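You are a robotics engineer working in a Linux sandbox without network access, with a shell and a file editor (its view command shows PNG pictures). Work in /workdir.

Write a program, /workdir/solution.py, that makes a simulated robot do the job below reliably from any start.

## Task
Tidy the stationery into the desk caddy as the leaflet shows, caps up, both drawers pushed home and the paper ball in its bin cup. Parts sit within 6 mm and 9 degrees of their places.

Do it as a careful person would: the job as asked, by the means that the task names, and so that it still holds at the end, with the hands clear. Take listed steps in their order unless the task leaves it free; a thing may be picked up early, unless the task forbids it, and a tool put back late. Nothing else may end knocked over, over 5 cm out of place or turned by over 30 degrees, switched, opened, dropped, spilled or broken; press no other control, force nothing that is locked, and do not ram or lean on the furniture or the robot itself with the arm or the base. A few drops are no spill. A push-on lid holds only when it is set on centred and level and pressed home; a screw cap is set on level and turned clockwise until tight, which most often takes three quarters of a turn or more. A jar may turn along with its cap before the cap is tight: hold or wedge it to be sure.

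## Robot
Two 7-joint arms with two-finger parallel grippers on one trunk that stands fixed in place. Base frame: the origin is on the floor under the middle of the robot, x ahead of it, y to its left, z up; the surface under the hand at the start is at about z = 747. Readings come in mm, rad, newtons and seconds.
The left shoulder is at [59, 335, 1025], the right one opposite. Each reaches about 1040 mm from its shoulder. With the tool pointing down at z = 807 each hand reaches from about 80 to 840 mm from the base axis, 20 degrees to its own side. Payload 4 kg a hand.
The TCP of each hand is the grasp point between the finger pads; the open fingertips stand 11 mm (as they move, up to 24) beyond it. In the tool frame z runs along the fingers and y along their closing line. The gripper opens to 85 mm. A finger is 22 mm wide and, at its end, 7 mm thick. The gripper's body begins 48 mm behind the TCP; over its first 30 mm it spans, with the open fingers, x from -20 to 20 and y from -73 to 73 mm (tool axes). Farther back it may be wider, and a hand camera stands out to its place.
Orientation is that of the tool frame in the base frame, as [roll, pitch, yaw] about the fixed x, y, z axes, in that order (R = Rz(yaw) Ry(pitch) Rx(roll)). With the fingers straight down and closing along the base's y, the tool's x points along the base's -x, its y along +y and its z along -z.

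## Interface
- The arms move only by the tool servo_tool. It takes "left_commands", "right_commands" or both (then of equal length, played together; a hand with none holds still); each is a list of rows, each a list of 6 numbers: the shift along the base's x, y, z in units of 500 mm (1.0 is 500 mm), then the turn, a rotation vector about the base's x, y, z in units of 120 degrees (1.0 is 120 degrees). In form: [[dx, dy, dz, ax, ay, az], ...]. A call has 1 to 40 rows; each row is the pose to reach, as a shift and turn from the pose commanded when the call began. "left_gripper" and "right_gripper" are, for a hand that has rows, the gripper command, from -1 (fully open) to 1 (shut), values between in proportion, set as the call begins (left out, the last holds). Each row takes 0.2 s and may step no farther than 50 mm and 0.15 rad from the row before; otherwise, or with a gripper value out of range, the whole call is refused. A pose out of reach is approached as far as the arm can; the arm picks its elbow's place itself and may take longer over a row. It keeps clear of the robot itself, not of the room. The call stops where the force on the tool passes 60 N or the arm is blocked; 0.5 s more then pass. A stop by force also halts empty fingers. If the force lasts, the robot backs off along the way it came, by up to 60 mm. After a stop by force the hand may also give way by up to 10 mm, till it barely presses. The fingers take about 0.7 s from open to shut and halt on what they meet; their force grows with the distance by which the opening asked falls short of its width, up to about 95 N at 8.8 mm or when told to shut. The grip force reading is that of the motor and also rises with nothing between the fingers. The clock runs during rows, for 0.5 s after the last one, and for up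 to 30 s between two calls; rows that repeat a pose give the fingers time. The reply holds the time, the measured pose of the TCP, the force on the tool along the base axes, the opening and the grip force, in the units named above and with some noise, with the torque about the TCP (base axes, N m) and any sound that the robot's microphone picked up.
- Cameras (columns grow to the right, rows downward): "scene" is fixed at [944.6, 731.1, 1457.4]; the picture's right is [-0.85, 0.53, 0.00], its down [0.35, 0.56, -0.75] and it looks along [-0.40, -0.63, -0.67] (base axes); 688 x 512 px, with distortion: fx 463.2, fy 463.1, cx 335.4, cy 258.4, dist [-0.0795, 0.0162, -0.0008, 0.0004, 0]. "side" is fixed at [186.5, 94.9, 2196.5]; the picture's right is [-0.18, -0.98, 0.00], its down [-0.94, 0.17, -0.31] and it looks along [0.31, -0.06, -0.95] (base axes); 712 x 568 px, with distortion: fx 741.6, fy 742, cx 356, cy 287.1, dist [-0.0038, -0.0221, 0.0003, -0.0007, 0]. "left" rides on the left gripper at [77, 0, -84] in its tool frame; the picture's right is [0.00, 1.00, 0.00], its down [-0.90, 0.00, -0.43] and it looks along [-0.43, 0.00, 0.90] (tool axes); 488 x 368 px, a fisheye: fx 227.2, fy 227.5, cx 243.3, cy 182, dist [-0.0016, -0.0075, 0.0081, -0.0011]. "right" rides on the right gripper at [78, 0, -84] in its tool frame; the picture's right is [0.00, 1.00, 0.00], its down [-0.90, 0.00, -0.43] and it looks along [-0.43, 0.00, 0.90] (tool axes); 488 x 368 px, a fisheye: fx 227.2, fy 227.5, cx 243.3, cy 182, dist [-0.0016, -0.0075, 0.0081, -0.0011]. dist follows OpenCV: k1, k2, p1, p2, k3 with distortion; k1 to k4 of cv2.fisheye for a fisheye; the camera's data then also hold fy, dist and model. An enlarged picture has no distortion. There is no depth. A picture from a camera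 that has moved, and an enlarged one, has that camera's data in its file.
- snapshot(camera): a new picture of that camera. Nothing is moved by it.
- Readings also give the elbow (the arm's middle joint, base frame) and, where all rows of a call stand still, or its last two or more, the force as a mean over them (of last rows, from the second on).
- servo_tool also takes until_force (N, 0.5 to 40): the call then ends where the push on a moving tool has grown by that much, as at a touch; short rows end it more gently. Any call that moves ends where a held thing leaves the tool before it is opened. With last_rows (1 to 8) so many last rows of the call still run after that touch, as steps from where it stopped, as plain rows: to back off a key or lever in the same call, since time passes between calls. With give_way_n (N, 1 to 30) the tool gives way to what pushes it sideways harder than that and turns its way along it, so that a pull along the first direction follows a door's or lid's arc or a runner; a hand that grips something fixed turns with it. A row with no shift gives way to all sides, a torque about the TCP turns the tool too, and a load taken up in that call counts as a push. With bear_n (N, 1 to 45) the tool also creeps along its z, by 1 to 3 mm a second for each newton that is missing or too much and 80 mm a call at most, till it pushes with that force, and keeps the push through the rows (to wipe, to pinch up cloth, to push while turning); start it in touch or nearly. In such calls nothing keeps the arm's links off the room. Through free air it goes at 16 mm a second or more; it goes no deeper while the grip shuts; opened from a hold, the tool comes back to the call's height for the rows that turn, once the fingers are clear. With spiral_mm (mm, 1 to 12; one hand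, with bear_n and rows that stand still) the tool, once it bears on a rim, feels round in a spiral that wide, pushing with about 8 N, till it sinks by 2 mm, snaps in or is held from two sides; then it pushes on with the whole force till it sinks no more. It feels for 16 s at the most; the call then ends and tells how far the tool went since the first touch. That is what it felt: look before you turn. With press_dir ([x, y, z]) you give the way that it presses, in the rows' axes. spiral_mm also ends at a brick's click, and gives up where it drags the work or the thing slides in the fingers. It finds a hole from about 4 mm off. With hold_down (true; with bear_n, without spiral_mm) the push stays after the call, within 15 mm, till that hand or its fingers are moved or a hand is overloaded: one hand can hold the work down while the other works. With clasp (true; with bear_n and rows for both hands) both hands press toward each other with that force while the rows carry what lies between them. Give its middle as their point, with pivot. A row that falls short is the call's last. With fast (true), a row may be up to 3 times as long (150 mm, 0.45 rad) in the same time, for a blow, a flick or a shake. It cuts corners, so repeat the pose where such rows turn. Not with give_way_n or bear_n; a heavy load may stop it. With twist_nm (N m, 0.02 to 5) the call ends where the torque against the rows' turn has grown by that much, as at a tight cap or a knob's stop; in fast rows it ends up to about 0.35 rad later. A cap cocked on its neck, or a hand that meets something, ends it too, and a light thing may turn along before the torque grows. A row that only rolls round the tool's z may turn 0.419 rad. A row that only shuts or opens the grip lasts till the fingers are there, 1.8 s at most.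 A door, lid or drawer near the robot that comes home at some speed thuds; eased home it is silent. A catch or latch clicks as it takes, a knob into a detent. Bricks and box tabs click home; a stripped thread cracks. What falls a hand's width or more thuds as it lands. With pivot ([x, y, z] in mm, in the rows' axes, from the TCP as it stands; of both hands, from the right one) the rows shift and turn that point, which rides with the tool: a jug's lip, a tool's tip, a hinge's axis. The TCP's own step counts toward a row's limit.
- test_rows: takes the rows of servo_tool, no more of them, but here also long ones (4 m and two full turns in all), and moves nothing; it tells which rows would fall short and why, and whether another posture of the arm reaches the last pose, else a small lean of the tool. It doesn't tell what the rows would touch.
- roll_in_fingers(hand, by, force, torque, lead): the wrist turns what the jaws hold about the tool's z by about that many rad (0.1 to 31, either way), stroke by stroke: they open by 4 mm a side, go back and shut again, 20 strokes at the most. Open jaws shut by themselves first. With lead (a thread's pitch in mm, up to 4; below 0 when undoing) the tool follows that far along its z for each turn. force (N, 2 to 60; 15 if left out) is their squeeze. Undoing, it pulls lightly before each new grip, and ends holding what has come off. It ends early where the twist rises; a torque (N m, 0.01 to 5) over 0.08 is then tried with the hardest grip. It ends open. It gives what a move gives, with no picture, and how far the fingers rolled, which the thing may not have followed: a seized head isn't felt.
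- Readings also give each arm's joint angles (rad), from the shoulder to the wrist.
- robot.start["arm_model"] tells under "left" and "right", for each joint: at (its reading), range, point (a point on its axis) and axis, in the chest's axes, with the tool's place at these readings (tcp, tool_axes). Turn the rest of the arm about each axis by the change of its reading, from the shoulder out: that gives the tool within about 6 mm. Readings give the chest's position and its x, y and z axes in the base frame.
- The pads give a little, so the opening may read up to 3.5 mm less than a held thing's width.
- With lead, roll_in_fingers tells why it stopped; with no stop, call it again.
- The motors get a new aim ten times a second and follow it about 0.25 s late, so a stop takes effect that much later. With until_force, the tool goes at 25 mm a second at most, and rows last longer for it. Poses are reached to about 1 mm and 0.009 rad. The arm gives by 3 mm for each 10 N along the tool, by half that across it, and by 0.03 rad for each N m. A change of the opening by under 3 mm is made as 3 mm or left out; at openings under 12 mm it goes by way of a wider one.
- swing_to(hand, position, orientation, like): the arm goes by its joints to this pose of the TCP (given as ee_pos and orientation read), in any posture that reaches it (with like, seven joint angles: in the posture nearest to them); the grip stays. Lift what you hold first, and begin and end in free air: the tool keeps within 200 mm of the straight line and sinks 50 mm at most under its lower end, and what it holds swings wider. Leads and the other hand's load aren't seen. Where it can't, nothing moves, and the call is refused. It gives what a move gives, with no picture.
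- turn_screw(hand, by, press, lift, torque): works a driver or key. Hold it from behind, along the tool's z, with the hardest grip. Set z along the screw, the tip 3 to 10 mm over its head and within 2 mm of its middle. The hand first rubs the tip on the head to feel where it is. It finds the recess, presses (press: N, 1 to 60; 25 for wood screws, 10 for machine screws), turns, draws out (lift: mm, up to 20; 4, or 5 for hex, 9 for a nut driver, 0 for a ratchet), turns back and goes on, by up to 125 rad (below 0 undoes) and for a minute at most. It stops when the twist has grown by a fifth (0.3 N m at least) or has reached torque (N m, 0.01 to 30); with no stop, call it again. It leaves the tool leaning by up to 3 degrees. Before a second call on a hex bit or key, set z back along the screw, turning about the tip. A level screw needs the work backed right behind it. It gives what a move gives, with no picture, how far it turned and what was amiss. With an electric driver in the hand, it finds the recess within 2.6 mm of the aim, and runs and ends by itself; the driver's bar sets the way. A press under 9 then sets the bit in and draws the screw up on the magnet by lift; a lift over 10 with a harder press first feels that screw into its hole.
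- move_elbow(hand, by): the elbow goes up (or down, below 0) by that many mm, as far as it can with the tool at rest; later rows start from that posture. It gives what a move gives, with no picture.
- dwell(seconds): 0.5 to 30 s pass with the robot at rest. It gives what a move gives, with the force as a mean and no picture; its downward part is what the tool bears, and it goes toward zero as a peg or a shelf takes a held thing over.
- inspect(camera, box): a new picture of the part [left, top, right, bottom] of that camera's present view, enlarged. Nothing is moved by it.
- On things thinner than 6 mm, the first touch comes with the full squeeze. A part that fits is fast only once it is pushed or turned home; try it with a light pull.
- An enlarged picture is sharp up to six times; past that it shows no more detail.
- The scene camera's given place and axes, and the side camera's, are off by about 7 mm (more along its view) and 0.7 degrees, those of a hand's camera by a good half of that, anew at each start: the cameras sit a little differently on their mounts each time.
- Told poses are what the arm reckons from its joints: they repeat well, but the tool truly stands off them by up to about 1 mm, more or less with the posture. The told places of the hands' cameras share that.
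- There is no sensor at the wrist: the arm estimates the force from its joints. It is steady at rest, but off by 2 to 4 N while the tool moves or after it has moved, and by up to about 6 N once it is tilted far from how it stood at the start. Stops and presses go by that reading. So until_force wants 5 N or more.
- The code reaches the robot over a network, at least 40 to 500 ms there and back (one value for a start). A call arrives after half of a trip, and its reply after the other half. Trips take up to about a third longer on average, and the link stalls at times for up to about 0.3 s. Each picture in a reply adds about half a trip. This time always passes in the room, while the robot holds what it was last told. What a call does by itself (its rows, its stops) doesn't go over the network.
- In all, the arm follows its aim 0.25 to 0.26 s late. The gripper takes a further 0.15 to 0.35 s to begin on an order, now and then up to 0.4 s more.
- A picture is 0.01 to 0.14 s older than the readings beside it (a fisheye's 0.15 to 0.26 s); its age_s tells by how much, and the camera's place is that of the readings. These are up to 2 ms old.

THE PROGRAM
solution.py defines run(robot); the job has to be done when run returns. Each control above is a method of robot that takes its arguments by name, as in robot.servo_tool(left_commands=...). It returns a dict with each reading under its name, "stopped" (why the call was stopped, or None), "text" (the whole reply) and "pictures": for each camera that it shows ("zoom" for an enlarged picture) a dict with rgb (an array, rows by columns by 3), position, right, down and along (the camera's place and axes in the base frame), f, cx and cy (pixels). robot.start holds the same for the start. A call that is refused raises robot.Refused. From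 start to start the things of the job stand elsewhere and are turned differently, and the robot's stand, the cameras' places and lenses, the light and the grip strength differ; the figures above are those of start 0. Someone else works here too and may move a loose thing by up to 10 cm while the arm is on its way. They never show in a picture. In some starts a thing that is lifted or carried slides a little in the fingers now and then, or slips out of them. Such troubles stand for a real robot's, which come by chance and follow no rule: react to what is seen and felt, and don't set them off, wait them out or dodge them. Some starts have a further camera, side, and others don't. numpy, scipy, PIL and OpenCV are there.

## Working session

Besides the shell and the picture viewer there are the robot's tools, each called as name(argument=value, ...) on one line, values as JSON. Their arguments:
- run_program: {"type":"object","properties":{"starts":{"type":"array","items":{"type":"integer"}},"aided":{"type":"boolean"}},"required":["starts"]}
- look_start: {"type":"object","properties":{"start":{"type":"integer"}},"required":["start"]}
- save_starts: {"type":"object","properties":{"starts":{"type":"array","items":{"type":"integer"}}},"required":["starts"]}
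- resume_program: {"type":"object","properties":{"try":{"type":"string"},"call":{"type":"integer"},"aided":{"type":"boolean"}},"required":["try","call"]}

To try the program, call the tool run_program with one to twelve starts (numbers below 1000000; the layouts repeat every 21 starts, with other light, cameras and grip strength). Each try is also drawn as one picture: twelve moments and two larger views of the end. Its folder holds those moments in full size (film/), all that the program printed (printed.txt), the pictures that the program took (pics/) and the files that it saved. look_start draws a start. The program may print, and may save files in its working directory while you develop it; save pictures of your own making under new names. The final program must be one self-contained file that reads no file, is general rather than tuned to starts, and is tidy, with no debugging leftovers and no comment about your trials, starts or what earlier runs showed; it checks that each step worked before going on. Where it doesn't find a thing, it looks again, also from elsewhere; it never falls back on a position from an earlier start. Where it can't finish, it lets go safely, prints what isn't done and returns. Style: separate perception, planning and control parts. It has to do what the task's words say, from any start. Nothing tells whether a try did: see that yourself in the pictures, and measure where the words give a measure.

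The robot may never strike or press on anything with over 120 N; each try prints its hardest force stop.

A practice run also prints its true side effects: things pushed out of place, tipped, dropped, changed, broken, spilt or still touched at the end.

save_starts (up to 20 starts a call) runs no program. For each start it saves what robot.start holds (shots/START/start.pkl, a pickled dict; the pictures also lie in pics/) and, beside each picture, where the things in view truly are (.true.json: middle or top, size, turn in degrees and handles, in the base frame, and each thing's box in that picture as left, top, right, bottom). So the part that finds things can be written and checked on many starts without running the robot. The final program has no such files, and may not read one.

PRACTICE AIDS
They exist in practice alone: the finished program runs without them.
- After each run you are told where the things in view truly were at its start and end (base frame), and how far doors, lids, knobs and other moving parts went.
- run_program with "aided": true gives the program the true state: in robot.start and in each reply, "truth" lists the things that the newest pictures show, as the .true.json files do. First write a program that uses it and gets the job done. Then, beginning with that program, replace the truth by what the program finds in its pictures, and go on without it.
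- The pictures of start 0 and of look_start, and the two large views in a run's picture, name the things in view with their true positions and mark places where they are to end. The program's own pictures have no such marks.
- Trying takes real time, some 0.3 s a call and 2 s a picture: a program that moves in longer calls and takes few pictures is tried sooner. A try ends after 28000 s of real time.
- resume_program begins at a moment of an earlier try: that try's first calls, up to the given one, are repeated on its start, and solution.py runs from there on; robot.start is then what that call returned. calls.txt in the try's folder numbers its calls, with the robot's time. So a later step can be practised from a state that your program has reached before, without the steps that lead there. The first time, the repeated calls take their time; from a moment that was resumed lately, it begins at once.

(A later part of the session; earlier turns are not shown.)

```bash
cd /workdir && cat src/60_hands.py src/70_scout.py
```

```text
# ======================================================================================
# Control
# ======================================================================================

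SIDES = ("left", "right")
OTHER = dict(zip(SIDES, SIDES[::-1]))
HOLDING = 1.5    # N of grip force that tell of something between the fingers


class Hands:
    """The robot's arms, fingers and hand cameras."""

    def __init__(self, robot):
        self.robot, self.reading = robot, robot.start
        self.arms = {side: Arm(side, robot.start) for side in SIDES}
        self.cameras = {side: Camera() for side in SIDES}
        self.lenses = {side: robot.start["pictures"][side] for side in SIDES}
        self.aims = {side: self.pose(side) for side in SIDES}
        self.settled = True

    def pose(self, side):
        return told_pose(self.reading, side)

    def joints(self, side):
        return np.array(self.reading[side + "_joint angles"])

    def width(self, side):
        return self.reading[side + "_gripper_width"]

    def pinch(self, side):
        return self.reading[side + "_finger_force"]

    def eye(self, side):
        return (self.pose(side) @ self.arms[side].camera)[:3, 3]

    def balls(self, side):
        links = self.arms[side].link_balls(self.joints(side))[1]
        return np.r_[carried(self.pose(side), hand_balls(self.width(side))), links]

    def _command(self, control, **arguments):
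        """Gives why the robot stopped short, if it did."""
        try:
            self.reading = control(**arguments)
        except self.robot.Refused as refusal:
            dev_refused(self, arguments, refusal)  #DEV
            raise Refusal(f"the robot refused a move: {refusal}") from None
        self.settled = False
        dev_reply(self, control, arguments)  #DEV
        return self.reading["stopped"]

    def _aimed(self, side, target, stopped):
        """Reckons the commanded pose, which rows count from; the tool scatters round it by about a millimetre."""
        missed = step_between(target, self.pose(side))
        self.aims[side] = nudged(target, missed * (1 if stopped or np.linalg.norm(missed[:3]) > 2 else 0.3))
        return stopped

    def swing(self, side, joints, tool):
        angles = Rotation.from_matrix(tool[:3, :3]).as_euler("xyz")
        return self._aimed(side, tool, self._command(self.robot.swing_to, hand=side, position=tool[:3, 3].tolist(),
                                                     orientation=angles.tolist(), like=joints.tolist()))

    def line(self, side, target, pace, force):
        """Moves the tool straight to a pose by `pace` mm a row, ending at a push of `force` N if one is given."""
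        step = step_between(self.aims[side], target)
        count = min(int(max(np.linalg.norm(step[:3]), 150 * np.linalg.norm(step[3:])) / pace) + 1, 40)
        rows = np.linspace(0, 1, count + 1)[1:, None] * step / np.repeat([500, np.radians(120)], 3)
        arguments = {side + "_commands": rows.tolist()} | ({"until_force": force} if force else {})
        return self._aimed(side, target, self._command(self.robot.servo_tool, **arguments))

    def grip(self, side, width):
        arguments = {side + "_commands": [[0.0] * 6], side + "_gripper": float(np.clip(1 - width / 42.5, -1, 1))}
        if self._command(self.robot.servo_tool, **arguments):
            self._command(self.robot.servo_tool, **arguments)
            self.aims[side] = self.pose(side)

    def pixels(self, side, points):
        """Where points appear in the whole fisheye picture."""
        lens = self.lenses[side]
        x, y, z = apply(inverse(self.pose(side) @ self.arms[side].camera), points).T
        angle = np.arctan2(np.hypot(x, y), z)
        return lens["f"] * angle[:, None] * unit(np.c_[x, y]) + (lens["cx"], lens["cy"])

    def in_sight(self, side, points):
        pixels = self.pixels(side, points)
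        middle = np.array(self.lenses[side]["rgb"].shape[1::-1]) / 2
        return np.all(np.abs(pixels - middle) < np.minimum(middle - 4, 200), 1)

    def picture(self, side, box, distance):
        """An enlarged view of a box of the fisheye picture, for things about that far away."""
        if not self.settled:
            self._command(self.robot.dwell, seconds=0.5)
            self.settled = True
        reply = self.robot.inspect(camera=side, box=[int(edge) for edge in box])
        dev_picture(reply)  #DEV
        balls = np.concatenate([self.balls(each) for each in SIDES])
        return View(reply["pictures"]["zoom"], self.pose(side), self.cameras[side], balls, distance)

    def zoom(self, side, points):
        """An enlarged view of the points from where the hand is."""
        size = np.array(self.lenses[side]["rgb"].shape[1::-1])
        pixels = self.pixels(side, points).clip(np.maximum(size / 2 - 200, 0), np.minimum(size / 2 + 200, size))
        half = np.clip(np.ptp(pixels, axis=0).max() / 2 + 6, 38, size.min() / 2 - 10)
        middle = ((pixels.min(0) + pixels.max(0)) / 2).clip(half, size - half)
        return self.picture(side, np.r_[middle - half, middle + half], np.linalg.norm(points.mean(0) - self.eye(side)))


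class Mover:
    """Moves the hands clear of the things on the desk and of each other, and keeps track of what is held."""

    STRIDE = 0.9    # rad of a joint in one swing, so that the arm keeps to the planned way

    def __init__(self, hands, desk):
        self.hands, self.desk = hands, desk
        self.hold = None

    def holds(self, side):
        return self.hold is not None and self.hold.side == side

    def router(self, side, apart=0.0):
        """A router for one arm that keeps `apart` mm further off the other one; None leaves that one out."""
        hands, load, away = self.hands, hand_balls(self.hands.width(side)), []
        if self.holds(side):
            load, away = np.r_[load, self.hold.part.skin(self.hold.inside)], [self.hold.part]
        solids = self.desk.obstacles(*away)
        if apart is not None:
            other = OTHER[side]
            solids += hands.arms[other].solids(hands.joints(other), hands.width(other)).placed(np.eye(4), 1, apart)
        return Router(hands.arms[side], load, solids, self.desk.level)

    def _move(self, move, side, *arguments):
        """Makes a move, with which the held part rides along unless it leaves the fingers; gives what stopped it."""
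        for _ in range(2):
            before = self.hands.pose(side)
            stopped = move(side, *arguments)
            if self.holds(side):
                self.hold.part.pose = self.hands.pose(side) @ self.hold.inside
                self.check_hold(step_between(self.hands.pose(side), before)[:3] / 2)
            if not stopped or "left the tool" not in stopped:
                break
        return stopped

    def check_hold(self, back=np.zeros(3)):
        """Gives the held part up as lost, about that far back on its way, if the fingers no longer feel it."""
        hold = self.hold
        if self.hands.pinch(hold.side) < HOLDING:
            self.hold, hold.part.pose = None, shifted(hold.part.pose, back)
            hold.part.lose()
            self.hands.grip(hold.side, hold.width + 2 * GAP)
            raise Setback(f"the {hold.part.kind.name} slipped out of the fingers")

    def line(self, side, target, pace=15.0, force=None, within=2.5):
        """Moves straight to a pose and makes good what is missed of it; gives whether a touch ended the move."""
        for _ in range(3):
            stopped = self._move(self.hands.line, side, target, pace, force)
            if stopped and not force:
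                raise Setback(f"the {side} arm was stopped: {stopped}")
            distance, angle = gap(self.hands.pose(side), target)
            if stopped or distance + angle < within:
                return bool(stopped)
        if distance + angle > within + 3:
            raise Setback(f"the {side} hand fell {distance:.0f} mm short")
        return False

    def rise(self, side):
        """Lifts the hand into free air."""
        gate = self.router(side).gate(self.hands.pose(side))
        if gap(gate, self.hands.pose(side))[0] > 1:
            self.line(side, gate, within=4)

    def follow(self, side, route, tool):
        """Swings through the postures of a route that ends with the tool at a pose; gives False if that is refused."""
        for via in route:
            stride, start = self.STRIDE, self.hands.joints(side)
            while start is not via:
                count = int(np.abs(via - start).max() / stride) + 1
                joints = via if count == 1 else start + (via - start) / count
                pose = tool if joints is route[-1] else self.hands.arms[side].forward(joints)[0]
                try:
                    if stopped := self._move(self.hands.swing, side, joints, pose):
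                        raise Setback(f"the {side} arm was stopped: {stopped}")
                    start = joints
                except Refusal:
                    if stride < self.STRIDE:
                        return False
                    stride /= 3
        return True

    def travel(self, side, tools, joints, apart=0.0, tries=3):
        """Goes to the first of some tool poses, each with a rough posture, that it finds a way to."""
        self.rise(side)
        router = self.router(side)
        joints, exact = self.hands.arms[side].solve(tools, joints)
        rooms = self.router(side, apart).room(joints)
        roomy = rooms > np.minimum(self.router(side, None).hand_room(tools) - 1, Router.MARGIN - 5)
        for i in np.flatnonzero(exact & roomy)[:tries]:
            route = router.route(self.hands.joints(side), joints[i])
            if route and self.follow(side, route, tools[i]):
                return True
        return False

    def go(self, side, poses):
        """Goes to the first of the tool poses, in a posture from which straight moves lead through the others."""
        arm = self.hands.arms[side]
        gate = self.router(side, None).gate(poses[0])
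        joints, costs = arm.postures(np.array([gate, *poses]))
        links = self.router(side, None).solids.clearance(arm.link_balls(joints)[1], 20).min((0, 2))
        costs = np.r_[costs[:1].clip(0, 6), costs[1:]].max(0) + 0.5 * np.ptp(joints, axis=0).max(-1) ** 2
        costs += Router.length(self.hands.joints(side), joints[0]) / 2500 + 0.1 * (20 - links)
        order = np.argsort(costs)[:np.count_nonzero(costs < costs.min() + 2.5)]
        gates = np.broadcast_to(gate, (len(order), 4, 4))
        if not len(order) or not self.travel(side, gates[:1], joints[0, order[:1]], 60):
            if not self.holds(OTHER[side]):
                self.park(OTHER[side], gate)
            if not len(order) or not self.travel(side, gates, joints[0, order]):
                raise Setback(f"no way for the {side} hand")
        if gap(gate, poses[0])[0] > 1:
            self.line(side, poses[0])

    def park(self, side, busy=None):
        """Takes a hand up and out to its own side, away from a tool pose where the other one will work."""
        arm = self.hands.arms[side]
        places = grid((260, 360, 460), arm.outward * np.array([330, 450, 560]), self.desk.level + np.array([330, 450]))
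        tools = frame(np.diag([1.0, -1, -1]), places)
        free = self.router(side, None).hand_room(tools) > Router.MARGIN
        places, tools = places[free], tools[free]
        joints, costs = arm.postures(tools)
        costs += Router.length(self.hands.joints(side), joints) / 2500
        if busy is not None:
            costs += np.clip(600 - np.linalg.norm(places[:, :2] - busy[:2, 3], axis=1), 0, None)[:, None] / 40
        place, posture = np.unravel_index(np.argsort(costs, None)[:np.count_nonzero(np.isfinite(costs))], costs.shape)
        if not self.travel(side, tools[place], joints[place, posture]):
            raise Setback(f"no way to park the {side} hand")

    def hidden(self, points, eyes, sides, sought):
        """Which points the arms of those sides, or things other than the sought ones, hide from each eye."""
        solids = self.desk.solids(*sought, grow=-1)
        balls = np.concatenate([self.hands.balls(side) for side in sides])
        return np.reshape([solids.hides(points, eye) | balls_hide(balls, points, eye) for eye in eyes], (-1, len(points)))

    def unseen(self, side, points, *sought):
        """The share of the points that a hand's camera can't see from where it is."""
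        return np.mean(self.hidden(points, [self.hands.eye(side)], SIDES, sought)[0] | ~self.hands.in_sight(side, points))

    def face(self, points, sought, wish, sides, distances, staying):
        """Brings the camera of one of the hands to see the points on the sought things; gives its side.

        `wish` rates sights from the points to an eye; `staying` is what it costs to look from where a hand is.
        """
        hands, centre, options = self.hands, (points.min(0) + points.max(0)) / 2, []

        def merit(eyes, hidden):
            return 6 * hidden + np.linalg.norm(eyes - centre, axis=1) / 220 + wish(unit(eyes - centre))

        for side in sides:
            arm = hands.arms[side]
            options.append((merit(hands.eye(side)[None], self.unseen(side, points, *sought))[0] + staying, side, None, None))
            tools, eyes = viewpoints(arm, centre, distances)
            joints, costs = arm.postures(tools.reshape(-1, 4, 4))
            costs = 0.5 * costs + Router.length(hands.joints(side), joints) / 1300 + 0.5
            useful = np.isfinite(costs).reshape(len(eyes), -1).any(1)
            merits = np.full(len(eyes), np.inf)
            merits[useful] = merit(eyes[useful], self.hidden(points, eyes[useful], [OTHER[side]], sought).mean(1))
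            costs += np.repeat(merits, tools.shape[1])[:, None]
            best = np.argsort(costs, None)[:min(700, np.count_nonzero(np.isfinite(costs)))]
            pose, posture = np.unravel_index(best, costs.shape)
            roomy = self.router(side, 35).room(joints[pose, posture]) > Router.MARGIN
            options += [(costs[i, j], side, tools.reshape(-1, 4, 4)[i], joints[i, j])
                        for i, j in zip(pose[roomy][:12], posture[roomy])]
        for _, side, tool, joints in sorted(options, key=lambda option: option[0]):
            if tool is None or self.travel(side, tool[None], joints[None]):
                return side
# ======================================================================================
# The job
# ======================================================================================

class Scout:
    """Moves the hand cameras about to find the things and to keep the beliefs about them true."""

    SURE = 0.45     # the grade from which a thing counts as found
    THERE = 0.42    # the support from which a thing counts as being where it is expected
    SEARCH_ORDER = ("punch", "stapler", "memo block", "staple box", "paste stick", "green marker", "orange marker",
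                    "black drawer", "tape", "grey drawer", "correction fluid", "paper ball")
    AREA = np.array([(300, -720), (980, 700)])

    def __init__(self, hands, mover, desk):
        self.hands, self.mover, self.desk = hands, mover, desk

    def look(self, points, sought, wish, sides=SIDES, distances=(230, 300, 400), staying=0.0):
        sides = [side for side in sides if not self.mover.holds(side)]
        return self.hands.zoom(self.mover.face(points, sought, wish, sides, distances, staying), points)

    def survey(self, height=480):
        """Overlapping views of the desk from above."""
        views = []
        for side in (side for side in SIDES if not self.mover.holds(side)):
            arm = self.hands.arms[side]
            for x, y, tilt in ((480, 90, 15), (720, 90, 28), (720, 280, 28), (720, 470, 28), (480, 280, 15), (480, 470, 15)):
                axes = turn(EY, -np.radians(tilt)) @ np.diag([1.0, -1, -1])
                eye = np.array([x, arm.outward * y, self.desk.level + height])
                self.mover.go(side, [frame(axes, eye - axes @ arm.camera[:3, 3])])
                views.append(self.hands.picture(side, (144, 10, 344, 210), height + 20))
        return views

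    def explore(self):
        """Finds the leaflet, the caddy and the parts, and how the cameras truly sit."""
        desk, tiles = self.desk, self.survey()
        for camera in self.hands.cameras.values():
            camera.white = np.median([view.image[::8, ::8] for view in tiles if view.camera is camera], (0, 1, 2))
        desk.leaflet = find_leaflet(tiles, desk.level) or Solids()
        self.find_caddy(tiles)
        self.calibrate()
        parts, grades = sorted(desk.parts, key=lambda part: self.SEARCH_ORDER.index(part.kind.name)), {}
        for part in parts:
            part.scale = desk.caddy.scale
            for grades[part], part.pose in self.candidates(part, tiles, self.AREA, part.kind.ups[:1])[:1]:
                part.known = True
            dev_note('tiles', part, round(grades.get(part, 0), 2))  #DEV
        for part in parts:
            doubtful = grades.get(part, 0) < 0.6 or part.kind.name in self.SEARCH_ORDER[-2:]
            if doubtful and not (part.known and self.examine(part)):
                self.search(part, tiles, self.AREA)
        desk.fence()

    def find_caddy(self, tiles):
        desk, ranked = self.desk, []
        for pose in sightings(desk.caddy, tiles, desk.leaflet, *self.AREA, desk.level, [EZ])[:3]:
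            guess = Thing(desk.caddy.kind, pose)
            views = [view for view in tiles if view.shows(guess.middle[None], desk.leaflet)[0]]
            fit([guess], views, {guess: doubt(10, (0.5, 0.5, 3), 0.03)} | fresh_errors(views, 2, 0.3),
                desk.leaflet, (8, 5, 3, 1.5))
            ranked.append((grade(guess, views, desk.leaflet), guess))
            fresh_errors(views)
        dev_note('caddy', None, [round(c[0], 2) for c in ranked])  #DEV
        if not ranked:
            raise Setback("the caddy isn't to be seen")
        best = best_first(ranked)[0][1]
        desk.caddy.pose, desk.caddy.scale = best.pose, best.scale
        desk.caddy.known = desk.caddy.oriented = True

    def calibrate(self):
        """Measures the caddy, the desk's height and the cameras' mounts together, from widely differing views."""
        desk, caddy, views = self.desk, self.desk.caddy, []
        for side in SIDES[::-1]:
            own = []
            for distances in ((330, 400), (450, 520), (300, 360), (380, 480)):
                own.append(self.look(caddy.outside(), [caddy], unlike(own, caddy.middle), [side], distances, 9))
            self.mover.park(side, caddy.pose)
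            views += own
        fit([caddy], views, {caddy: doubt(10, (0.5, 0.5, 2), 0.03)} | fresh_errors(views, 2, 0.3),
            desk.leaflet, (8, 5, 3, 1.5, 0.8))
        mounts = {camera: doubt(3, 0.45) for camera in self.hands.cameras.values()}
        fit([caddy], views, {caddy: doubt(3, (0.3, 0.3, 2), 0.01)} | mounts | fresh_errors(views),
            desk.leaflet, (5, 3, 1.5, 0.8, 0.5))
        desk.level = apply(caddy.pose, grid((-85, 85), (-65, 65), [0]) * caddy.scale)[:, 2].min()
        dev_note('calibrated', caddy, round(support(caddy, views, desk.leaflet), 2), desk.level, [step_between(np.eye(4), c.pose) * [1, 1, 1, 57, 57, 57] for c in self.hands.cameras.values()])  #DEV
        dev_show('cal', [caddy], views, desk.leaflet)  #DEV

    def others(self, thing):
        """The solids that may hide a thing."""
        return self.desk.solids(thing, grow=0.5)

    def rank(self, thing, poses, views, reaches=(4, 2, 1, 0.5), measure=grade):
        """Each pose of a resting thing fitted to the views, with its grade, the best first."""
        others, ranked = self.others(thing), []
        for pose in poses:
            guess = Thing(thing.kind, pose, thing.scale)
            seen = views if len(views) < 5 else best_views(guess.middle, views, others, 4)
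            tilt = 2.0 if guess.solids().bounds()[0][2] > self.desk.level + 3 else 0.2
            fit([guess], seen, {guess: doubt((5, 5, 0.7), (tilt, tilt, 6))}, others, reaches)
            ranked.append((measure(guess, seen, others), guess.pose))
        return best_first(ranked)

    def candidates(self, thing, views, area, ups, level=None):
        poses = sightings(thing, views, self.others(thing), *area, level or self.desk.level, ups)
        return self.rank(thing, poses, views, (4, 2, 1.2))

    def examine(self, thing):
        """Looks closely at a resting thing, settles its pose and which way round it lies; gives whether it is there."""
        first = unlike([], thing.middle) if thing.oriented else along_axis(thing.broadside, 45)
        views = [self.look(thing.outside(8), [thing], first)]
        while True:
            views.append(self.look(thing.outside(8), [thing], unlike(views, thing.middle)))
            if thing.oriented:
                ranked = self.rank(thing, [thing.pose], views, measure=support)
                if ranked[0][0] < 0.65:
                    ranked = best_first(ranked + self.rank(thing, shoves(thing, views), views, measure=support))[:1]
            else:
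                ranked = self.rank(thing, thing.nearby(), views)
                ranked = [ranked[0], *(entry for entry in ranked if likeness_gap(thing, entry[1], ranked[0][1])[1] > 90)]
            best, thing.pose = ranked[0]
            dev_note('examine', thing, thing.oriented, [round(c[0], 2) for c in ranked])  #DEV
            clear = best > self.SURE and all(other < best - 0.04 for other, _ in ranked[1:])
            if clear or len(views) == 4 or best < 0.6 * self.SURE:
                dev_show('examine', [thing], views, self.others(thing))  #DEV
                thing.known = thing.oriented = best > self.SURE
                thing.strayed &= not thing.known
                return thing.known

    def search(self, thing, views, area):
        """Seeks a thing on any of its sides, on the desk and on the caddy, and examines the likeliest places."""
        desk, ups = self.desk, thing.kind.ups
        tries = [(area, ups[:1], None), (area, ups[1:], None)]
        if thing is not desk.caddy:
            top = np.clip(np.array(desk.caddy.solids().bounds())[:, :2], *area)
            tries += [(top, ups, desk.caddy.pose[2, 3] + height) for height in (TRAY, CADDY_TOP, FLOOR)]
        last, doubtful = thing.pose, []
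        thing.known = thing.oriented = False
        for attempt in [*tries, None]:
            ranked = self.candidates(thing, views, *attempt)[:2] if attempt else best_first(doubtful)[:3]
            dev_note('search', None, thing.kind.name, [(round(c[0], 2), c[1][:3, 3].round()) for c in ranked])  #DEV
            for score, pose in ranked:
                if score > (self.SURE if attempt else 0.2):
                    thing.pose, thing.known = pose, True
                    if self.examine(thing):
                        return True
                    thing.pose = last
                elif attempt:
                    doubtful.append((score, pose))
        return False

    def find(self, thing):
        """Finds a thing that isn't where it was thought to be: near there first, then anywhere."""
        if thing.strayed:
            place, reach = np.r_[thing.middle[:2], self.desk.level + 15], 100 + min(thing.radius, 60)
            points, views = place + reach * grid((-1, 0, 1), (-1, 0, 1), [0]), []
            for _ in range(2):
                views.append(self.look(points, [], from_above(unlike(views, place)), distances=(390, 450)))
            if self.search(thing, views, np.array([place[:2] - reach, place[:2] + reach])):
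                return
        if not self.search(thing, self.survey(), self.AREA):
            thing.strayed = False
            raise Setback(f"the {thing.kind.name} isn't to be seen")

    def locate(self, thing):
        """Makes sure of a resting thing's pose, seeking it if it has gone."""
        if thing.known and not self.examine(thing):
            thing.lose()
        if not thing.known:
            self.find(thing)
        if thing is self.desk.caddy:
            self.desk.follow_caddy()

    def glance(self, thing, side):
        """A resting thing's pose as one camera sees it from where it is; None if the thing isn't there."""
        view = self.hands.zoom(side, thing.outside(6))
        score, pose = self.rank(thing, [thing.pose], [view], (3, 1.5, 0.8), support)[0]
        distance, angle = likeness_gap(thing, pose, thing.pose)
        dev_note('glance', thing, round(score, 2), round(distance, 1), round(angle, 1))  #DEV
        dev_show('glance', [Thing(thing.kind, pose, thing.scale)], [view], self.others(thing))  #DEV
        return pose if score > self.THERE and distance < 4 and angle < 6 else None

    def audit(self, part):
        """Checks those things round a part and round the caddy that the cameras can see from where they are."""
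        desk = self.desk
        for thing in [desk.caddy, *desk.loose()]:
            near = min(np.linalg.norm(thing.middle - site.middle) for site in (part, desk.caddy)) < 260
            sides = [side for side in SIDES if self.mover.unseen(side, thing.outside(3), thing) < 0.3]
            if thing is not part and near and sides and all(self.glance(thing, side) is None for side in sides):
                self.locate(thing)

    def measure_held(self, watching=False, caddy=False):
        """Measures how the part sits in the hand: by its own camera and, if `watching`, by the other one too.

        With `caddy`, the caddy is measured in the same views. Gives how far the part had slid (mm, degrees).
        """
        hands, desk, hold = self.hands, self.desk, self.mover.hold
        part, tool = hold.part, hands.pose(hold.side)
        things, points = ([part, desk.caddy], np.r_[part.outside(3), desk.mouth(part)]) if caddy else ([part], part.outside(8))
        views = [hands.zoom(hold.side, points)]
        if watching:
            views.append(self.look(points, [part], across_grip(tool, views[0].eye - points.mean(0)), staying=-0.4))

        def fitted(thing, pose):
            thing.pose = pose
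            doubts = {part: doubt((3, 0.5, 3), (0.6, 4, 0.6), axes=tool[:3, :3])} | fresh_errors(views)
            if caddy:
                doubts[desk.caddy] = doubt((1.5, 1.5, 0.3), (0.05, 0.05, 0.5))
            fit(things, views, doubts, desk.solids(*things), (3, 1.5, 0.8, 0.5))
            return support(thing, views, self.others(thing)), thing.pose

        def settle(thing, expected, rivals):
            """Fits a thing where it is expected and, if that isn't convincing, at rival poses; gives the support."""
            score, pose = fitted(thing, expected)
            if score > 0.6 or thing.kind.leeway > 10:
                return score
            thing.pose = expected
            ranked = [(score + 0.08, pose), *(fitted(thing, rival) for rival in rivals())]
            return fitted(thing, best_first(ranked)[0][1])[0]

        expected = tool @ hold.inside
        settle(part, expected, lambda: slips(part, tool, views))
        caddy_gone = caddy and settle(desk.caddy, desk.caddy.pose, lambda: shoves(desk.caddy, views)) < 0.6 * self.THERE
        hold.inside = inverse(tool) @ part.pose
        desk.follow_caddy()
        dev_note('held', part, round(support(part, views, self.others(part)), 2), step_between(expected, part.pose) * [1, 1, 1, 57, 57, 57], caddy and round(support(desk.caddy, views, self.others(desk.caddy)), 2))  #DEV
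        dev_show('held', things, views, desk.solids(*things))  #DEV
        self.mover.check_hold()
        if caddy_gone:
            desk.caddy.strayed = True
            raise Setback("the caddy isn't where it was")
        return likeness_gap(part, expected, part.pose)

    def measure_drawer(self, drawer):
        """Measures a drawer in its bay together with the caddy."""
        desk, points = self.desk, self.desk.mouth(drawer)
        views = [self.look(points, [drawer], along_axis(desk.caddy.pose[:3, 0], 55))]
        views.append(self.look(points, [drawer], unlike(views, points.mean(0))))
        doubts = {drawer: doubt((0.6, 3, 0.4), (0.4, 0.3, 0.6), axes=desk.caddy.pose[:3, :3]),
                  desk.caddy: doubt((2, 2, 0.3), (0.05, 0.05, 1))} | fresh_errors(views)
        fit([drawer, desk.caddy], views, doubts, desk.solids(drawer, desk.caddy), (4, 2, 1, 0.5))
        desk.settle(drawer)
        desk.follow_caddy()
        dev_note('drawer', drawer, np.round(desk.offset(drawer), 1), round(support(drawer, views, self.others(drawer)), 2))  #DEV
        dev_show('drawer', [drawer, desk.caddy], views, desk.solids(drawer, desk.caddy))  #DEV

    def review(self):
        """Looks over the caddy once more; a part that has left its place no longer counts as put away."""
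        desk, caddy = self.desk, self.desk.caddy
        self.locate(caddy)
        points, views = np.r_[caddy.outside(), caddy.middle + [80 * EZ]], []
        for _ in range(3):
            views.append(self.look(points, [caddy, *desk.parts], from_above(unlike(views, caddy.middle)), distances=(400,)))
        for part in (part for part in desk.parts if part.seated):
            if part.kind.slides:
                self.measure_drawer(part)
                continue
            score, pose = self.rank(part, [part.pose], views, (3, 1.5, 0.8), support)[0]
            dev_note('review', part, round(score, 2), np.round(likeness_gap(part, pose, part.pose), 1))  #DEV
            if score < self.THERE or likeness_gap(part, pose, part.pose)[0] > 3:
                self.locate(part)
                desk.settle(part)
        dev_show('review', desk.parts, views, caddy.solids())  #DEV
```

```bash
cd /workdir && cat src/00_head.py dev/hooks.py dev/build.py
```

```text
"""Tidies the stationery into the desk caddy as its leaflet shows."""
import itertools
from contextlib import contextmanager, suppress
from dataclasses import dataclass, field
from functools import cached_property

import cv2
import numpy as np
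from scipy import ndimage
from scipy.sparse.csgraph import dijkstra
from scipy.spatial.transform import Rotation


class Setback(Exception):
    """A step didn't go as planned."""


class Refusal(Setback):
    """The robot declined a move, and nothing moved."""
# ---- development hooks ----
import pickle, time, os, builtins, traceback
np.set_printoptions(precision=2, suppress=True, linewidth=200)
cv2.setNumThreads(1)
_D = dict(f=None, calls=0, truth={}, shown=0, t0=time.time(), job=None, sim=0)
def log(*a):
    a = [str(x).replace('np.float64', '').replace('array', '') for x in a]
    if _D['f'] is None: _D['f'] = open('log.txt', 'w')
    builtins.print(f"{_D['calls']:4d} {_D['sim']:6.0f}", *a, file=_D['f'], flush=True)
def dev_reply(hands, control, args):
    _D['calls'] += 1; r = hands.reading; _D['sim'] = r['time_s']
    side = args.get('hand') or next((s for s in SIDES if s + '_commands' in args), None)
    if side is None: return
    if 'hand' in args:
        log('   swing', side[0], np.array(r[side + '_ee_pos']), 'qerr', round(np.abs(hands.joints(side) - args['like']).max(), 2), 'perr', round(np.linalg.norm(np.subtract(args['position'], r[side + '_ee_pos'])), 1), r[side + '_finger_force'], r['stopped'] or '')
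    else:
        rows = args[side + '_commands']
        log('   line ', side[0], len(rows), np.array(rows[-1][:3]) * 500, np.array(r[side + '_ee_pos']), 'F', r[side + '_wrist_force'], 'w', r[side + '_gripper_width'], r[side + '_finger_force'],
            round(42.5 * (1 - args[side + '_gripper']), 1) if side + '_gripper' in args else '', r['stopped'] or '')
    for key in r:
        if 'sound' in key or 'heard' in key: log('   SOUND', key, r[key])
def print(*a): log('PRINT', *a)
_NAMES = {'desk caddy': 'caddy', 'pocket punch': 'punch', 'pocket stapler': 'stapler', 'sticky tape': 'tape', 'clip drawer': 'drawer', 'board marker': 'marker'}
def dev_refused(hands, args, why):
    log('REFUSED', why, args.get('hand'), args.get('position'), np.array(args.get('like', [])), {s: hands.joints(s) for s in SIDES})
def dev_picture(reply):
    _D['calls'] += 1
    if reply.get('truth'): _D['now'] = reply['truth']
    for t in reply.get('truth') or []: _D['truth'].setdefault(_NAMES.get(t['name'], t['name']), []).append(t)
def dev_error(thing):
    name = thing.kind.name.split()[-1] if thing.kind.name.split()[-1] in ('drawer', 'marker') else thing.kind.name
    T = [t for t in _D.get('now', []) if _NAMES.get(t['name'], t['name']) == name] or _D['truth'].get(name, [])[-4:]
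    if not T: return ''
    low, high = thing.shape.solids.bounds(); c = apply(thing.pose, [(low + high) / 2 * thing.scale])[0]
    t = min(T, key=lambda t: np.linalg.norm(c - t['centre']))
    yaw = np.degrees(np.arctan2(thing.pose[1, 0], thing.pose[0, 0]))
    return f"| err {c - t['centre']} dyaw {(yaw - t['yaw'] + 180) % 360 - 180:.0f} tilt {t['tilt']}" + (f" s {thing.scale:.4f}/{t['size'][0] / 263.5:.3f} foot {t['foot_top_z'][0]}" if name == 'caddy' else '')
def dev_note(tag, thing, *a):
    log(tag, thing.kind.name if thing else '', *a, dev_error(thing) if thing else '')
def dev_plan(part, reaches, cost):
    log('plan', part.kind.name, round(cost, 1), ' > '.join(f"{r.side[0]}{np.degrees(np.arccos(-r.tool[2, 2])):.0f}/w{r.width:.0f}@{r.tool[:3, 3].round()}" + (f'out{r.stop.out}' if r.stop.out is not None else '') for r in reaches or []), f"rt {time.time() - _D['t0']:.0f}")
def dev_draw(view, things, others):
    im = view.image[:, :, ::-1].copy()
    im = (255 * (im / np.percentile(im, 99.5)).clip(0, 1) ** 0.7).astype(np.uint8)
    for t in things:
        m = Match(t, view, sum((u.solids(1.0) for u in things if u is not t), others), 3)
        if not len(m.points): continue
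        near = (m.strength * np.exp(-0.5 * (m.offsets / np.maximum(1, t.shape.slack * m.fineness)[:, None]) ** 2)).max(1)
        for p, n in zip(m.pixels, near): cv2.circle(im, tuple(int(round(x * 16)) for x in p), 14, (0, 255, 0) if n > 0.4 else (0, 0, 255), -1, cv2.LINE_AA, 4)
    return cv2.resize(im, (488, 488))
def dev_show(tag, things, views, others):
    ims = [dev_draw(v, things, others) for v in views]
    while len(ims) > 4 and len(ims) % 4: ims.append(0 * ims[0])
    cv2.imwrite(f"v{_D['calls']:04d}_{tag}.jpg", np.vstack([np.hstack(ims[i:i + 4]) for i in range(0, len(ims), 4)]), [cv2.IMWRITE_JPEG_QUALITY, 88])
def dev_skip(part): return part.kind.name not in CONFIG.get('only', [part.kind.name])
def dev_checkpoint(job, part):
    d = job.desk
    st = dict(things=[(t.pose, t.scale, t.known, t.stowed, t.oriented) for t in [d.caddy] + d.parts], level=d.level, ground=d.ground, calls=_D['calls'],
              leaflet=(d.leaflet.poses, d.leaflet.halves, d.leaflet.rounds), cams={s: (c.pose, c.white) for s, c in job.hands.cameras.items()},
              pictures={s: {k: (v if k != 'rgb' else v[:, :, :1] * 0) for k, v in job.hands.lenses[s].items()} for s in SIDES},
              start={k: v for k, v in _D['start'].items() if k not in ('pictures', 'text', 'truth')})
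    pickle.dump(st, open(f"state{_D['calls']:04d}.pkl", 'wb')); log('CHECKPOINT', part.kind.name, f"rt {time.time() - _D['t0']:.0f} cpu {time.process_time():.0f}")
def dev_resume(job):
    st = _D.get('state')
    if not st: return False
    d = job.desk
    for t, v in zip([d.caddy] + d.parts, st['things']): t.pose, t.scale, t.known, t.stowed, t.oriented = v
    d.level, d.ground, d.leaflet = st['level'], st['ground'], Solids(*st['leaflet']); d.fence()
    for s, c in job.hands.cameras.items(): c.pose, c.white = st['cams'][s]
    job.hands.reading = _D['reading']; job.hands.aims = {s: job.hands.pose(s) for s in SIDES}; _D['calls'] = st['calls']
    return True
_run = run
def run(robot):
    _D['start'] = robot.start
    if robot.start['time_s'] > 0 and CONFIG.get('state'):
        st = _D['state'] = pickle.load(open(CONFIG['state'], 'rb')); _D['reading'] = robot.start
        class Proxy:
            start = dict(st['start'], pictures=st['pictures'])
            def __getattr__(self, name): return getattr(_D['robot'], name)
        _D['robot'] = robot; _D['start'] = Proxy.start; robot = Proxy()
    try: CONFIG.get('main', _run)(robot)
    except Exception: log(traceback.format_exc()); builtins.print(traceback.format_exc()[-600:])
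    log('END', __import__('resource').getrusage(0).ru_maxrss // 1000, 'MB', f"rt {time.time() - _D['t0']:.0f} cpu {time.process_time():.0f}")
"""build.py final | build.py [key=python-value ...]"""
import sys,glob,re
src='\n\n'.join(open(p).read() for p in sorted(glob.glob('/workdir/src/*.py')))
if sys.argv[1:]==['final']:
    src=''.join(l.replace('#FINAL ','') for l in src.splitlines(True) if '#DEV' not in l)
else:
    cfg={k:v for k,v in (a.split('=',1) for a in sys.argv[1:])}
    extra=open(cfg.pop('extra')).read() if 'extra' in cfg else ''
    if 'only' in cfg: cfg['only']=cfg['only'].split(',')
    src+='\n\nCONFIG = '+repr(cfg)+'\n'+open('/workdir/dev/hooks.py').read()+extra
compile(src,'solution.py','exec'); open('/workdir/solution.py','w').write(src); print(len(src.splitlines()),'lines')
```

```bash
cd /workdir && python3 dev/build.py && OMP_NUM_THREADS=1 python3 -c "import solution"
```

```text
2712 lines
```

run_program(starts=[79,69,67,63,65,66], aided=true)

```text
start 79: the program ran to its end; ended at 2134 s after 1290 calls; force stops 0; side effects: none; picture: runs/017_start79/film.png
truly, at the start (base frame, mm): desk caddy middle [770.0, -100.0, 803.0], turned -163.0 degrees; pocket punch middle [431.0, 232.0, 772.0], turned -90.0 degrees; pocket stapler middle [712.0, 290.0, 769.0], turned 130.0 degrees; memo block middle [433.0, -13.0, 791.0], turned 125.0 degrees; paste stick middle [756.0, -278.0, 801.0], turned -102.0 degrees; correction fluid middle [580.0, -64.0, 790.0], turned -111.0 degrees; board marker middle [524.0, -346.0, 764.0], turned -96.0 degrees; board marker middle [636.0, -410.0, 764.0], turned 84.0 degrees; sticky tape middle [684.0, 446.0, 762.0], turned -7.0 degrees; staple box middle [532.0, 323.0, 764.0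], turned -99.0 degrees; clip drawer middle [593.0, 133.0, 771.0], turned 20.0 degrees; clip drawer middle [542.0, -158.0, 771.0], turned -59.0 degrees; paper ball middle [677.0, -283.0, 770.0], turned -113.0 degrees
truly, at the end (base frame, mm): desk caddy middle [625.0, -175.0, 802.0], turned -159.0 degrees; pocket punch middle [734.0, -181.0, 810.0], turned 88.0 degrees; pocket stapler middle [736.0, -142.0, 807.0], turned 88.0 degrees; memo block middle [669.0, -206.0, 796.0], turned 21.0 degrees; paste stick middle [616.0, -229.0, 807.0], turned -106.0 degrees; correction fluid middle [718.0, -93.0, 796.0], turned -80.0 degrees; board marker middle [580.0, -145.0, 823.0], turned -163.0 degrees; board marker middle [596.0, -186.0, 823.0], turned -177.0 degrees; sticky tape middle [683.0, -130.0, 806.0], turned -59.0 degrees; staple box middle [630.0, -151.0, 808.0], turned -159.0 degrees; clip drawer middle [681.0, -122.0, 777.0], turned -160.0 degrees; clip drawer middle [627.0, -143.0, 777.0], turned -159.0 degrees; paper ball middle [547.0, -205.0, 774.0], turned 158.0 degrees
truly, parts that move: end desk cable flap turns from 0 (shut) to 95 (open) degrees: -0 at the start, -0 to -0 on the way, -0 at the end

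start 69: the program ran to its end; ended at 1802 s after 967 calls; force stops 0; side effects: none; picture: runs/017_start69/film.png
truly, at the start (base frame, mm): desk caddy middle [694.0, -152.0, 805.0], turned 93.0 degrees; pocket punch middle [458.0, 88.0, 775.0], turned -175.0 degrees; pocket stapler middle [681.0, 190.0, 773.0], turned 96.0 degrees; memo block middle [757.0, -419.0, 794.0], turned -46.0 degrees; paste stick middle [814.0, -138.0, 804.0], turned -130.0 degrees; correction fluid middle [567.0, 280.0, 793.0], turned 125.0 degrees; board marker middle [481.0, -338.0, 768.0], turned -121.0 degrees; board marker middle [630.0, -482.0, 768.0], turned 79.0 degrees; sticky tape middle [724.0, 54.0, 766.0], turned 28.0 degrees; staple box middle [586.0, 409.0, 768.0], turned -5.0 degrees; clip drawer middle [619.0, 47.0, 775.0], turned 100.0 degrees; clip drawer middle [552.0, -85.0, 775.0], turned -152.0 degrees; paper ball middle [578.0, -208.0, 774.0], turned -101.0 degrees
truly, at the end (base frame, mm): desk caddy middle [694.0, -152.0, 805.0], turned 93.0 degrees; pocket punch middle [654.0, -249.0, 812.0], turned -18.0 degrees; pocket stapler middle [692.0, -264.0, 810.0], turned -18.0 degrees; memo block middle [650.0, -180.0, 799.0], turned 93.0 degrees; paste stick middle [648.0, -126.0, 810.0], turned -53.0 degrees; correction fluid middle [742.0, -261.0, 799.0], turned 139.0 degrees; board marker middle [734.0, -119.0, 826.0], turned -45.0 degrees; board marker middle [692.0, -121.0, 826.0], turned -31.0 degrees; sticky tape middle [718.0, -218.0, 809.0], turned 101.0 degrees; staple box middle [716.0, -163.0, 811.0], turned -87.0 degrees; clip drawer middle [726.0, -220.0, 781.0], turned 93.0 degrees; clip drawer middle [723.0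, -162.0, 781.0], turned 93.0 degrees; paper ball middle [677.0, -63.0, 778.0], turned -113.0 degrees
truly, parts that move: end desk cable flap turns from 0 (shut) to 95 (open) degrees: -0 at the start, -0 to -0 on the way, -0 at the end

start 67: the program ran to its end; ended at 1551 s after 981 calls; force stops 0; side effects: none; picture: runs/017_start67/film.png
truly, at the start (base frame, mm): desk caddy middle [705.0, -232.0, 798.0], turned -105.0 degrees; pocket punch middle [513.0, -242.0, 767.0], turned 30.0 degrees; pocket stapler middle [663.0, 41.0, 764.0], turned -154.0 degrees; memo block middle [662.0, -542.0, 786.0], turned 80.0 degrees; paste stick middle [549.0, -406.0, 796.0], turned -88.0 degrees; correction fluid middle [751.0, -418.0, 785.0], turned -14.0 degrees; board marker middle [467.0, -485.0, 759.0], turned -104.0 degrees; board marker middle [581.0, -606.0, 759.0], turned 72.0 degrees; sticky tape middle [837.0, 145.0, 757.0], turned -1.0 degrees; staple box middle [768.0, 59.0, 759.0], turned 111.0 degrees; clip drawer middle [569.0, -136.0, 767.0], turned 87.0 degrees; clip drawer middle [488.0, -377.0, 767.0], turned 172.0 degrees; paper ball middle [637.0, -416.0, 766.0], turned -78.0 degrees
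truly, at the end (base frame, mm): desk caddy middle [705.0, -232.0, 798.0], turned -105.0 degrees; pocket punch middle [775.0, -150.0, 805.0], turned 123.0 degrees; pocket stapler middle [743.0, -124.0, 802.0], turned 123.0 degrees; memo block middle [757.0, -217.0, 792.0], turned -105.0 degrees; paste stick middle [743.0, -272.0, 802.0], turned -111.0 degrees; correction fluid middle [694.0, -111.0, 791.0], turned 6.0 degrees; board marker middle [655.0, -249.0, 818.0], turned -154.0 degrees; board marker middle [696.0, -261.0, 818.0], turned -154.0 degrees; sticky tape middle [702.0, -160.0, 801.0], turned -60.0 degrees; staple box middle [688.0, -214.0, 803.0], turned 76.0 degrees; clip drawer middle [696.0, -156.0, 772.0], turned -105.0 degrees; clip drawer middle [681.0, -213.0, 772.0], turned -105.0 degrees; paper ball middle [704.0, -318.0, 768.0], turned -103.0 degrees
truly, parts that move: end desk cable flap turns from 0 (shut) to 95 (open) degrees: -0 at the start, -0 to -0 on the way, -0 at the end

start 63: the program ran to its end; ended at 1804 s after 990 calls; force stops 0; side effects: tidy staples broken; picture: runs/017_start63/film.png
truly, at the start (base frame, mm): desk caddy middle [715.0, -39.0, 794.0], turned -82.0 degrees; pocket punch middle [471.0, 182.0, 764.0], turned -16.0 degrees; pocket stapler middle [440.0, 316.0, 761.0], turned 23.0 degrees; memo block middle [831.0, 6.0, 782.0], turned -30.0 degrees; paste stick middle [737.0, -209.0, 793.0], turned -130.0 degrees; correction fluid middle [587.0, 103.0, 782.0], turned -170.0 degrees; board marker middle [554.0, -330.0, 756.0], turned -68.0 degrees; board marker middle [591.0, -395.0, 756.0], turned 109.0 degrees; sticky tape middle [514.0, 67.0, 755.0], turned 173.0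 degrees; staple box middle [640.0, 423.0, 757.0], turned -152.0 degrees; clip drawer middle [684.0, 238.0, 764.0], turned 42.0 degrees; clip drawer middle [519.0, -55.0, 764.0], turned -141.0 degrees; paper ball middle [671.0, -244.0, 763.0], turned -83.0 degrees
truly, at the end (base frame, mm): desk caddy middle [717.0, -41.0, 794.0], turned -81.0 degrees; pocket punch middle [747.0, 60.0, 801.0], turned 174.0 degrees; pocket stapler middle [708.0, 70.0, 798.0], turned 174.0 degrees; memo block middle [758.0, -7.0, 788.0], turned -80.0 degrees; paste stick middle [766.0, -60.0, 798.0], turned -78.0 degrees; correction fluid middle [658.0, 62.0, 788.0], turned -64.0 degrees; board marker middle [679.0, -79.0, 814.0], turned -69.0 degrees; board marker middle [722.0, -71.0, 814.0], turned -144.0 degrees; sticky tape middle [686.0, 22.0, 797.0], turned 172.0 degrees; staple box middle [694.0, -33.0, 799.0], turned 100.0 degrees; clip drawer middle [679.0, 22.0, 769.0], turned -81.0 degrees; clip drawer middle [688.0, -34.0, 769.0], turned -81.0 degrees; paper ball middle [746.0, -145.0, 766.0], turned -9.0 degrees
truly, parts that move: end desk cable flap turns from 0 (shut) to 95 (open) degrees: 9.4 at the start, 9.4 to 9.4 on the way, 9.4 at the end

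start 65: the program ran to its end; ended at 1882 s after 1050 calls; force stops 0; side effects: none; picture: runs/017_start65/film.png
truly, at the start (base frame, mm): desk caddy middle [753.0, -181.0, 795.0], turned -103.0 degrees; pocket punch middle [628.0, 209.0, 764.0], turned -156.0 degrees; pocket stapler middle [584.0, 365.0, 761.0], turned 3.0 degrees; memo block middle [716.0, -446.0, 783.0], turned 165.0 degrees; paste stick middle [672.0, -510.0, 794.0], turned 72.0 degrees; correction fluid middle [643.0, -81.0, 783.0], turned 139.0 degrees; board marker middle [480.0, -284.0, 756.0], turned -121.0 degrees; board marker middle [458.0, -448.0, 756.0], turned 67.0 degrees; sticky tape middle [821.0, 99.0, 754.0], turned 161.0 degrees; staple box middle [778.0, 325.0, 756.0], turned 155.0 degrees; clip drawer middle [513.0, 71.0, 764.0], turned -11.0 degrees; clip drawer middle [478.0, -146.0, 764.0], turned -89.0 degrees; paper ball middle [653.0, -360.0, 763.0], turned -135.0 degrees
truly, at the end (base frame, mm): desk caddy middle [753.0, -182.0, 795.0], turned -102.0 degrees; pocket punch middle [821.0, -94.0, 803.0], turned 155.0 degrees; pocket stapler middle [787.0, -69.0, 800.0], turned 155.0 degrees; memo block middle [805.0, -164.0, 789.0], turned -102.0 degrees; paste stick middle [794.0, -221.0, 800.0], turned 167.0 degrees; correction fluid middle [736.0, -57.0, 789.0], turned 162.0 degrees; board marker middle [701.0, -203.0, 817.0], turned -91.0 degrees; board marker middle [744.0, -212.0, 817.0], turned -136.0 degrees; sticky tape middle [747.0, -108.0, 799.0], turned 67.0 degrees; staple box middle [735.0, -165.0, 801.0], turned 77.0 degrees; clip drawer middle [740.0, -104.0, 770.0], turned -102.0 degrees; clip drawer middle [726.0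, -163.0, 770.0], turned -102.0 degrees; paper ball middle [750.0, -283.0, 765.0], turned 157.0 degrees
truly, parts that move: end desk cable flap turns from 0 (shut) to 95 (open) degrees: 11.8 at the start, 11.8 to 11.8 on the way, 11.8 at the end

start 66: the program ran to its end; ended at 2389 s after 1294 calls; force stops 0; side effects: none; picture: runs/017_start66/film.png
truly, at the start (base frame, mm): desk caddy middle [705.0, -52.0, 791.0], turned -98.0 degrees; pocket punch middle [717.0, 239.0, 759.0], turned 12.0 degrees; pocket stapler middle [646.0, 425.0, 756.0], turned 158.0 degrees; memo block middle [717.0, -343.0, 779.0], turned -114.0 degrees; paste stick middle [762.0, -264.0, 790.0], turned 64.0 degrees; correction fluid middle [872.0, -24.0, 778.0], turned -55.0 degrees; board marker middle [560.0, -331.0, 751.0], turned -95.0 degrees; board marker middle [621.0, -423.0, 751.0], turned 68.0 degrees; sticky tape middle [597.0, 153.0, 749.0], turned 65.0 degrees; staple box middle [526.0, 417.0, 751.0], turned 10.0 degrees; clip drawer middle [517.0, 17.0, 759.0], turned -19.0 degrees; clip drawer middle [530.0, -143.0, 759.0], turned -106.0 degrees; paper ball middle [521.0, -237.0, 758.0], turned -131.0 degrees
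truly, at the end (base frame, mm): desk caddy middle [727.0, -57.0, 791.0], turned -92.0 degrees; pocket punch middle [779.0, 42.0, 798.0], turned 130.0 degrees; pocket stapler middle [739.0, 62.0, 795.0], turned 130.0 degrees; memo block middle [776.0, -30.0, 785.0], turned -91.0 degrees; paste stick middle [774.0, -89.0, 795.0], turned 113.0 degrees; correction fluid middle [687.0, 63.0, 784.0], turned -54.0 degrees; board marker middle [679.0, -89.0, 812.0], turned -81.0 degrees; board marker middle [725.0, -89.0, 812.0], turned -140.0 degrees; sticky tape middle [707.0, 16.0, 794.0], turned 29.0 degrees; staple box middle [706.0, -43.0, 796.0], turned 89.0 degrees; clip drawer middle [700.0, 18.0, 765.0], turned -92.0 degrees; clip drawer middle [697.0, -44.0, 765.0], turned -92.0 degrees; paper ball middle [521.0, -237.0, 758.0], turned -131.0 degrees
truly, parts that move: end desk cable flap turns from 0 (shut) to 95 (open) degrees: 9.5 at the start, 9.5 to 9.5 on the way, 9.5 at the end
```

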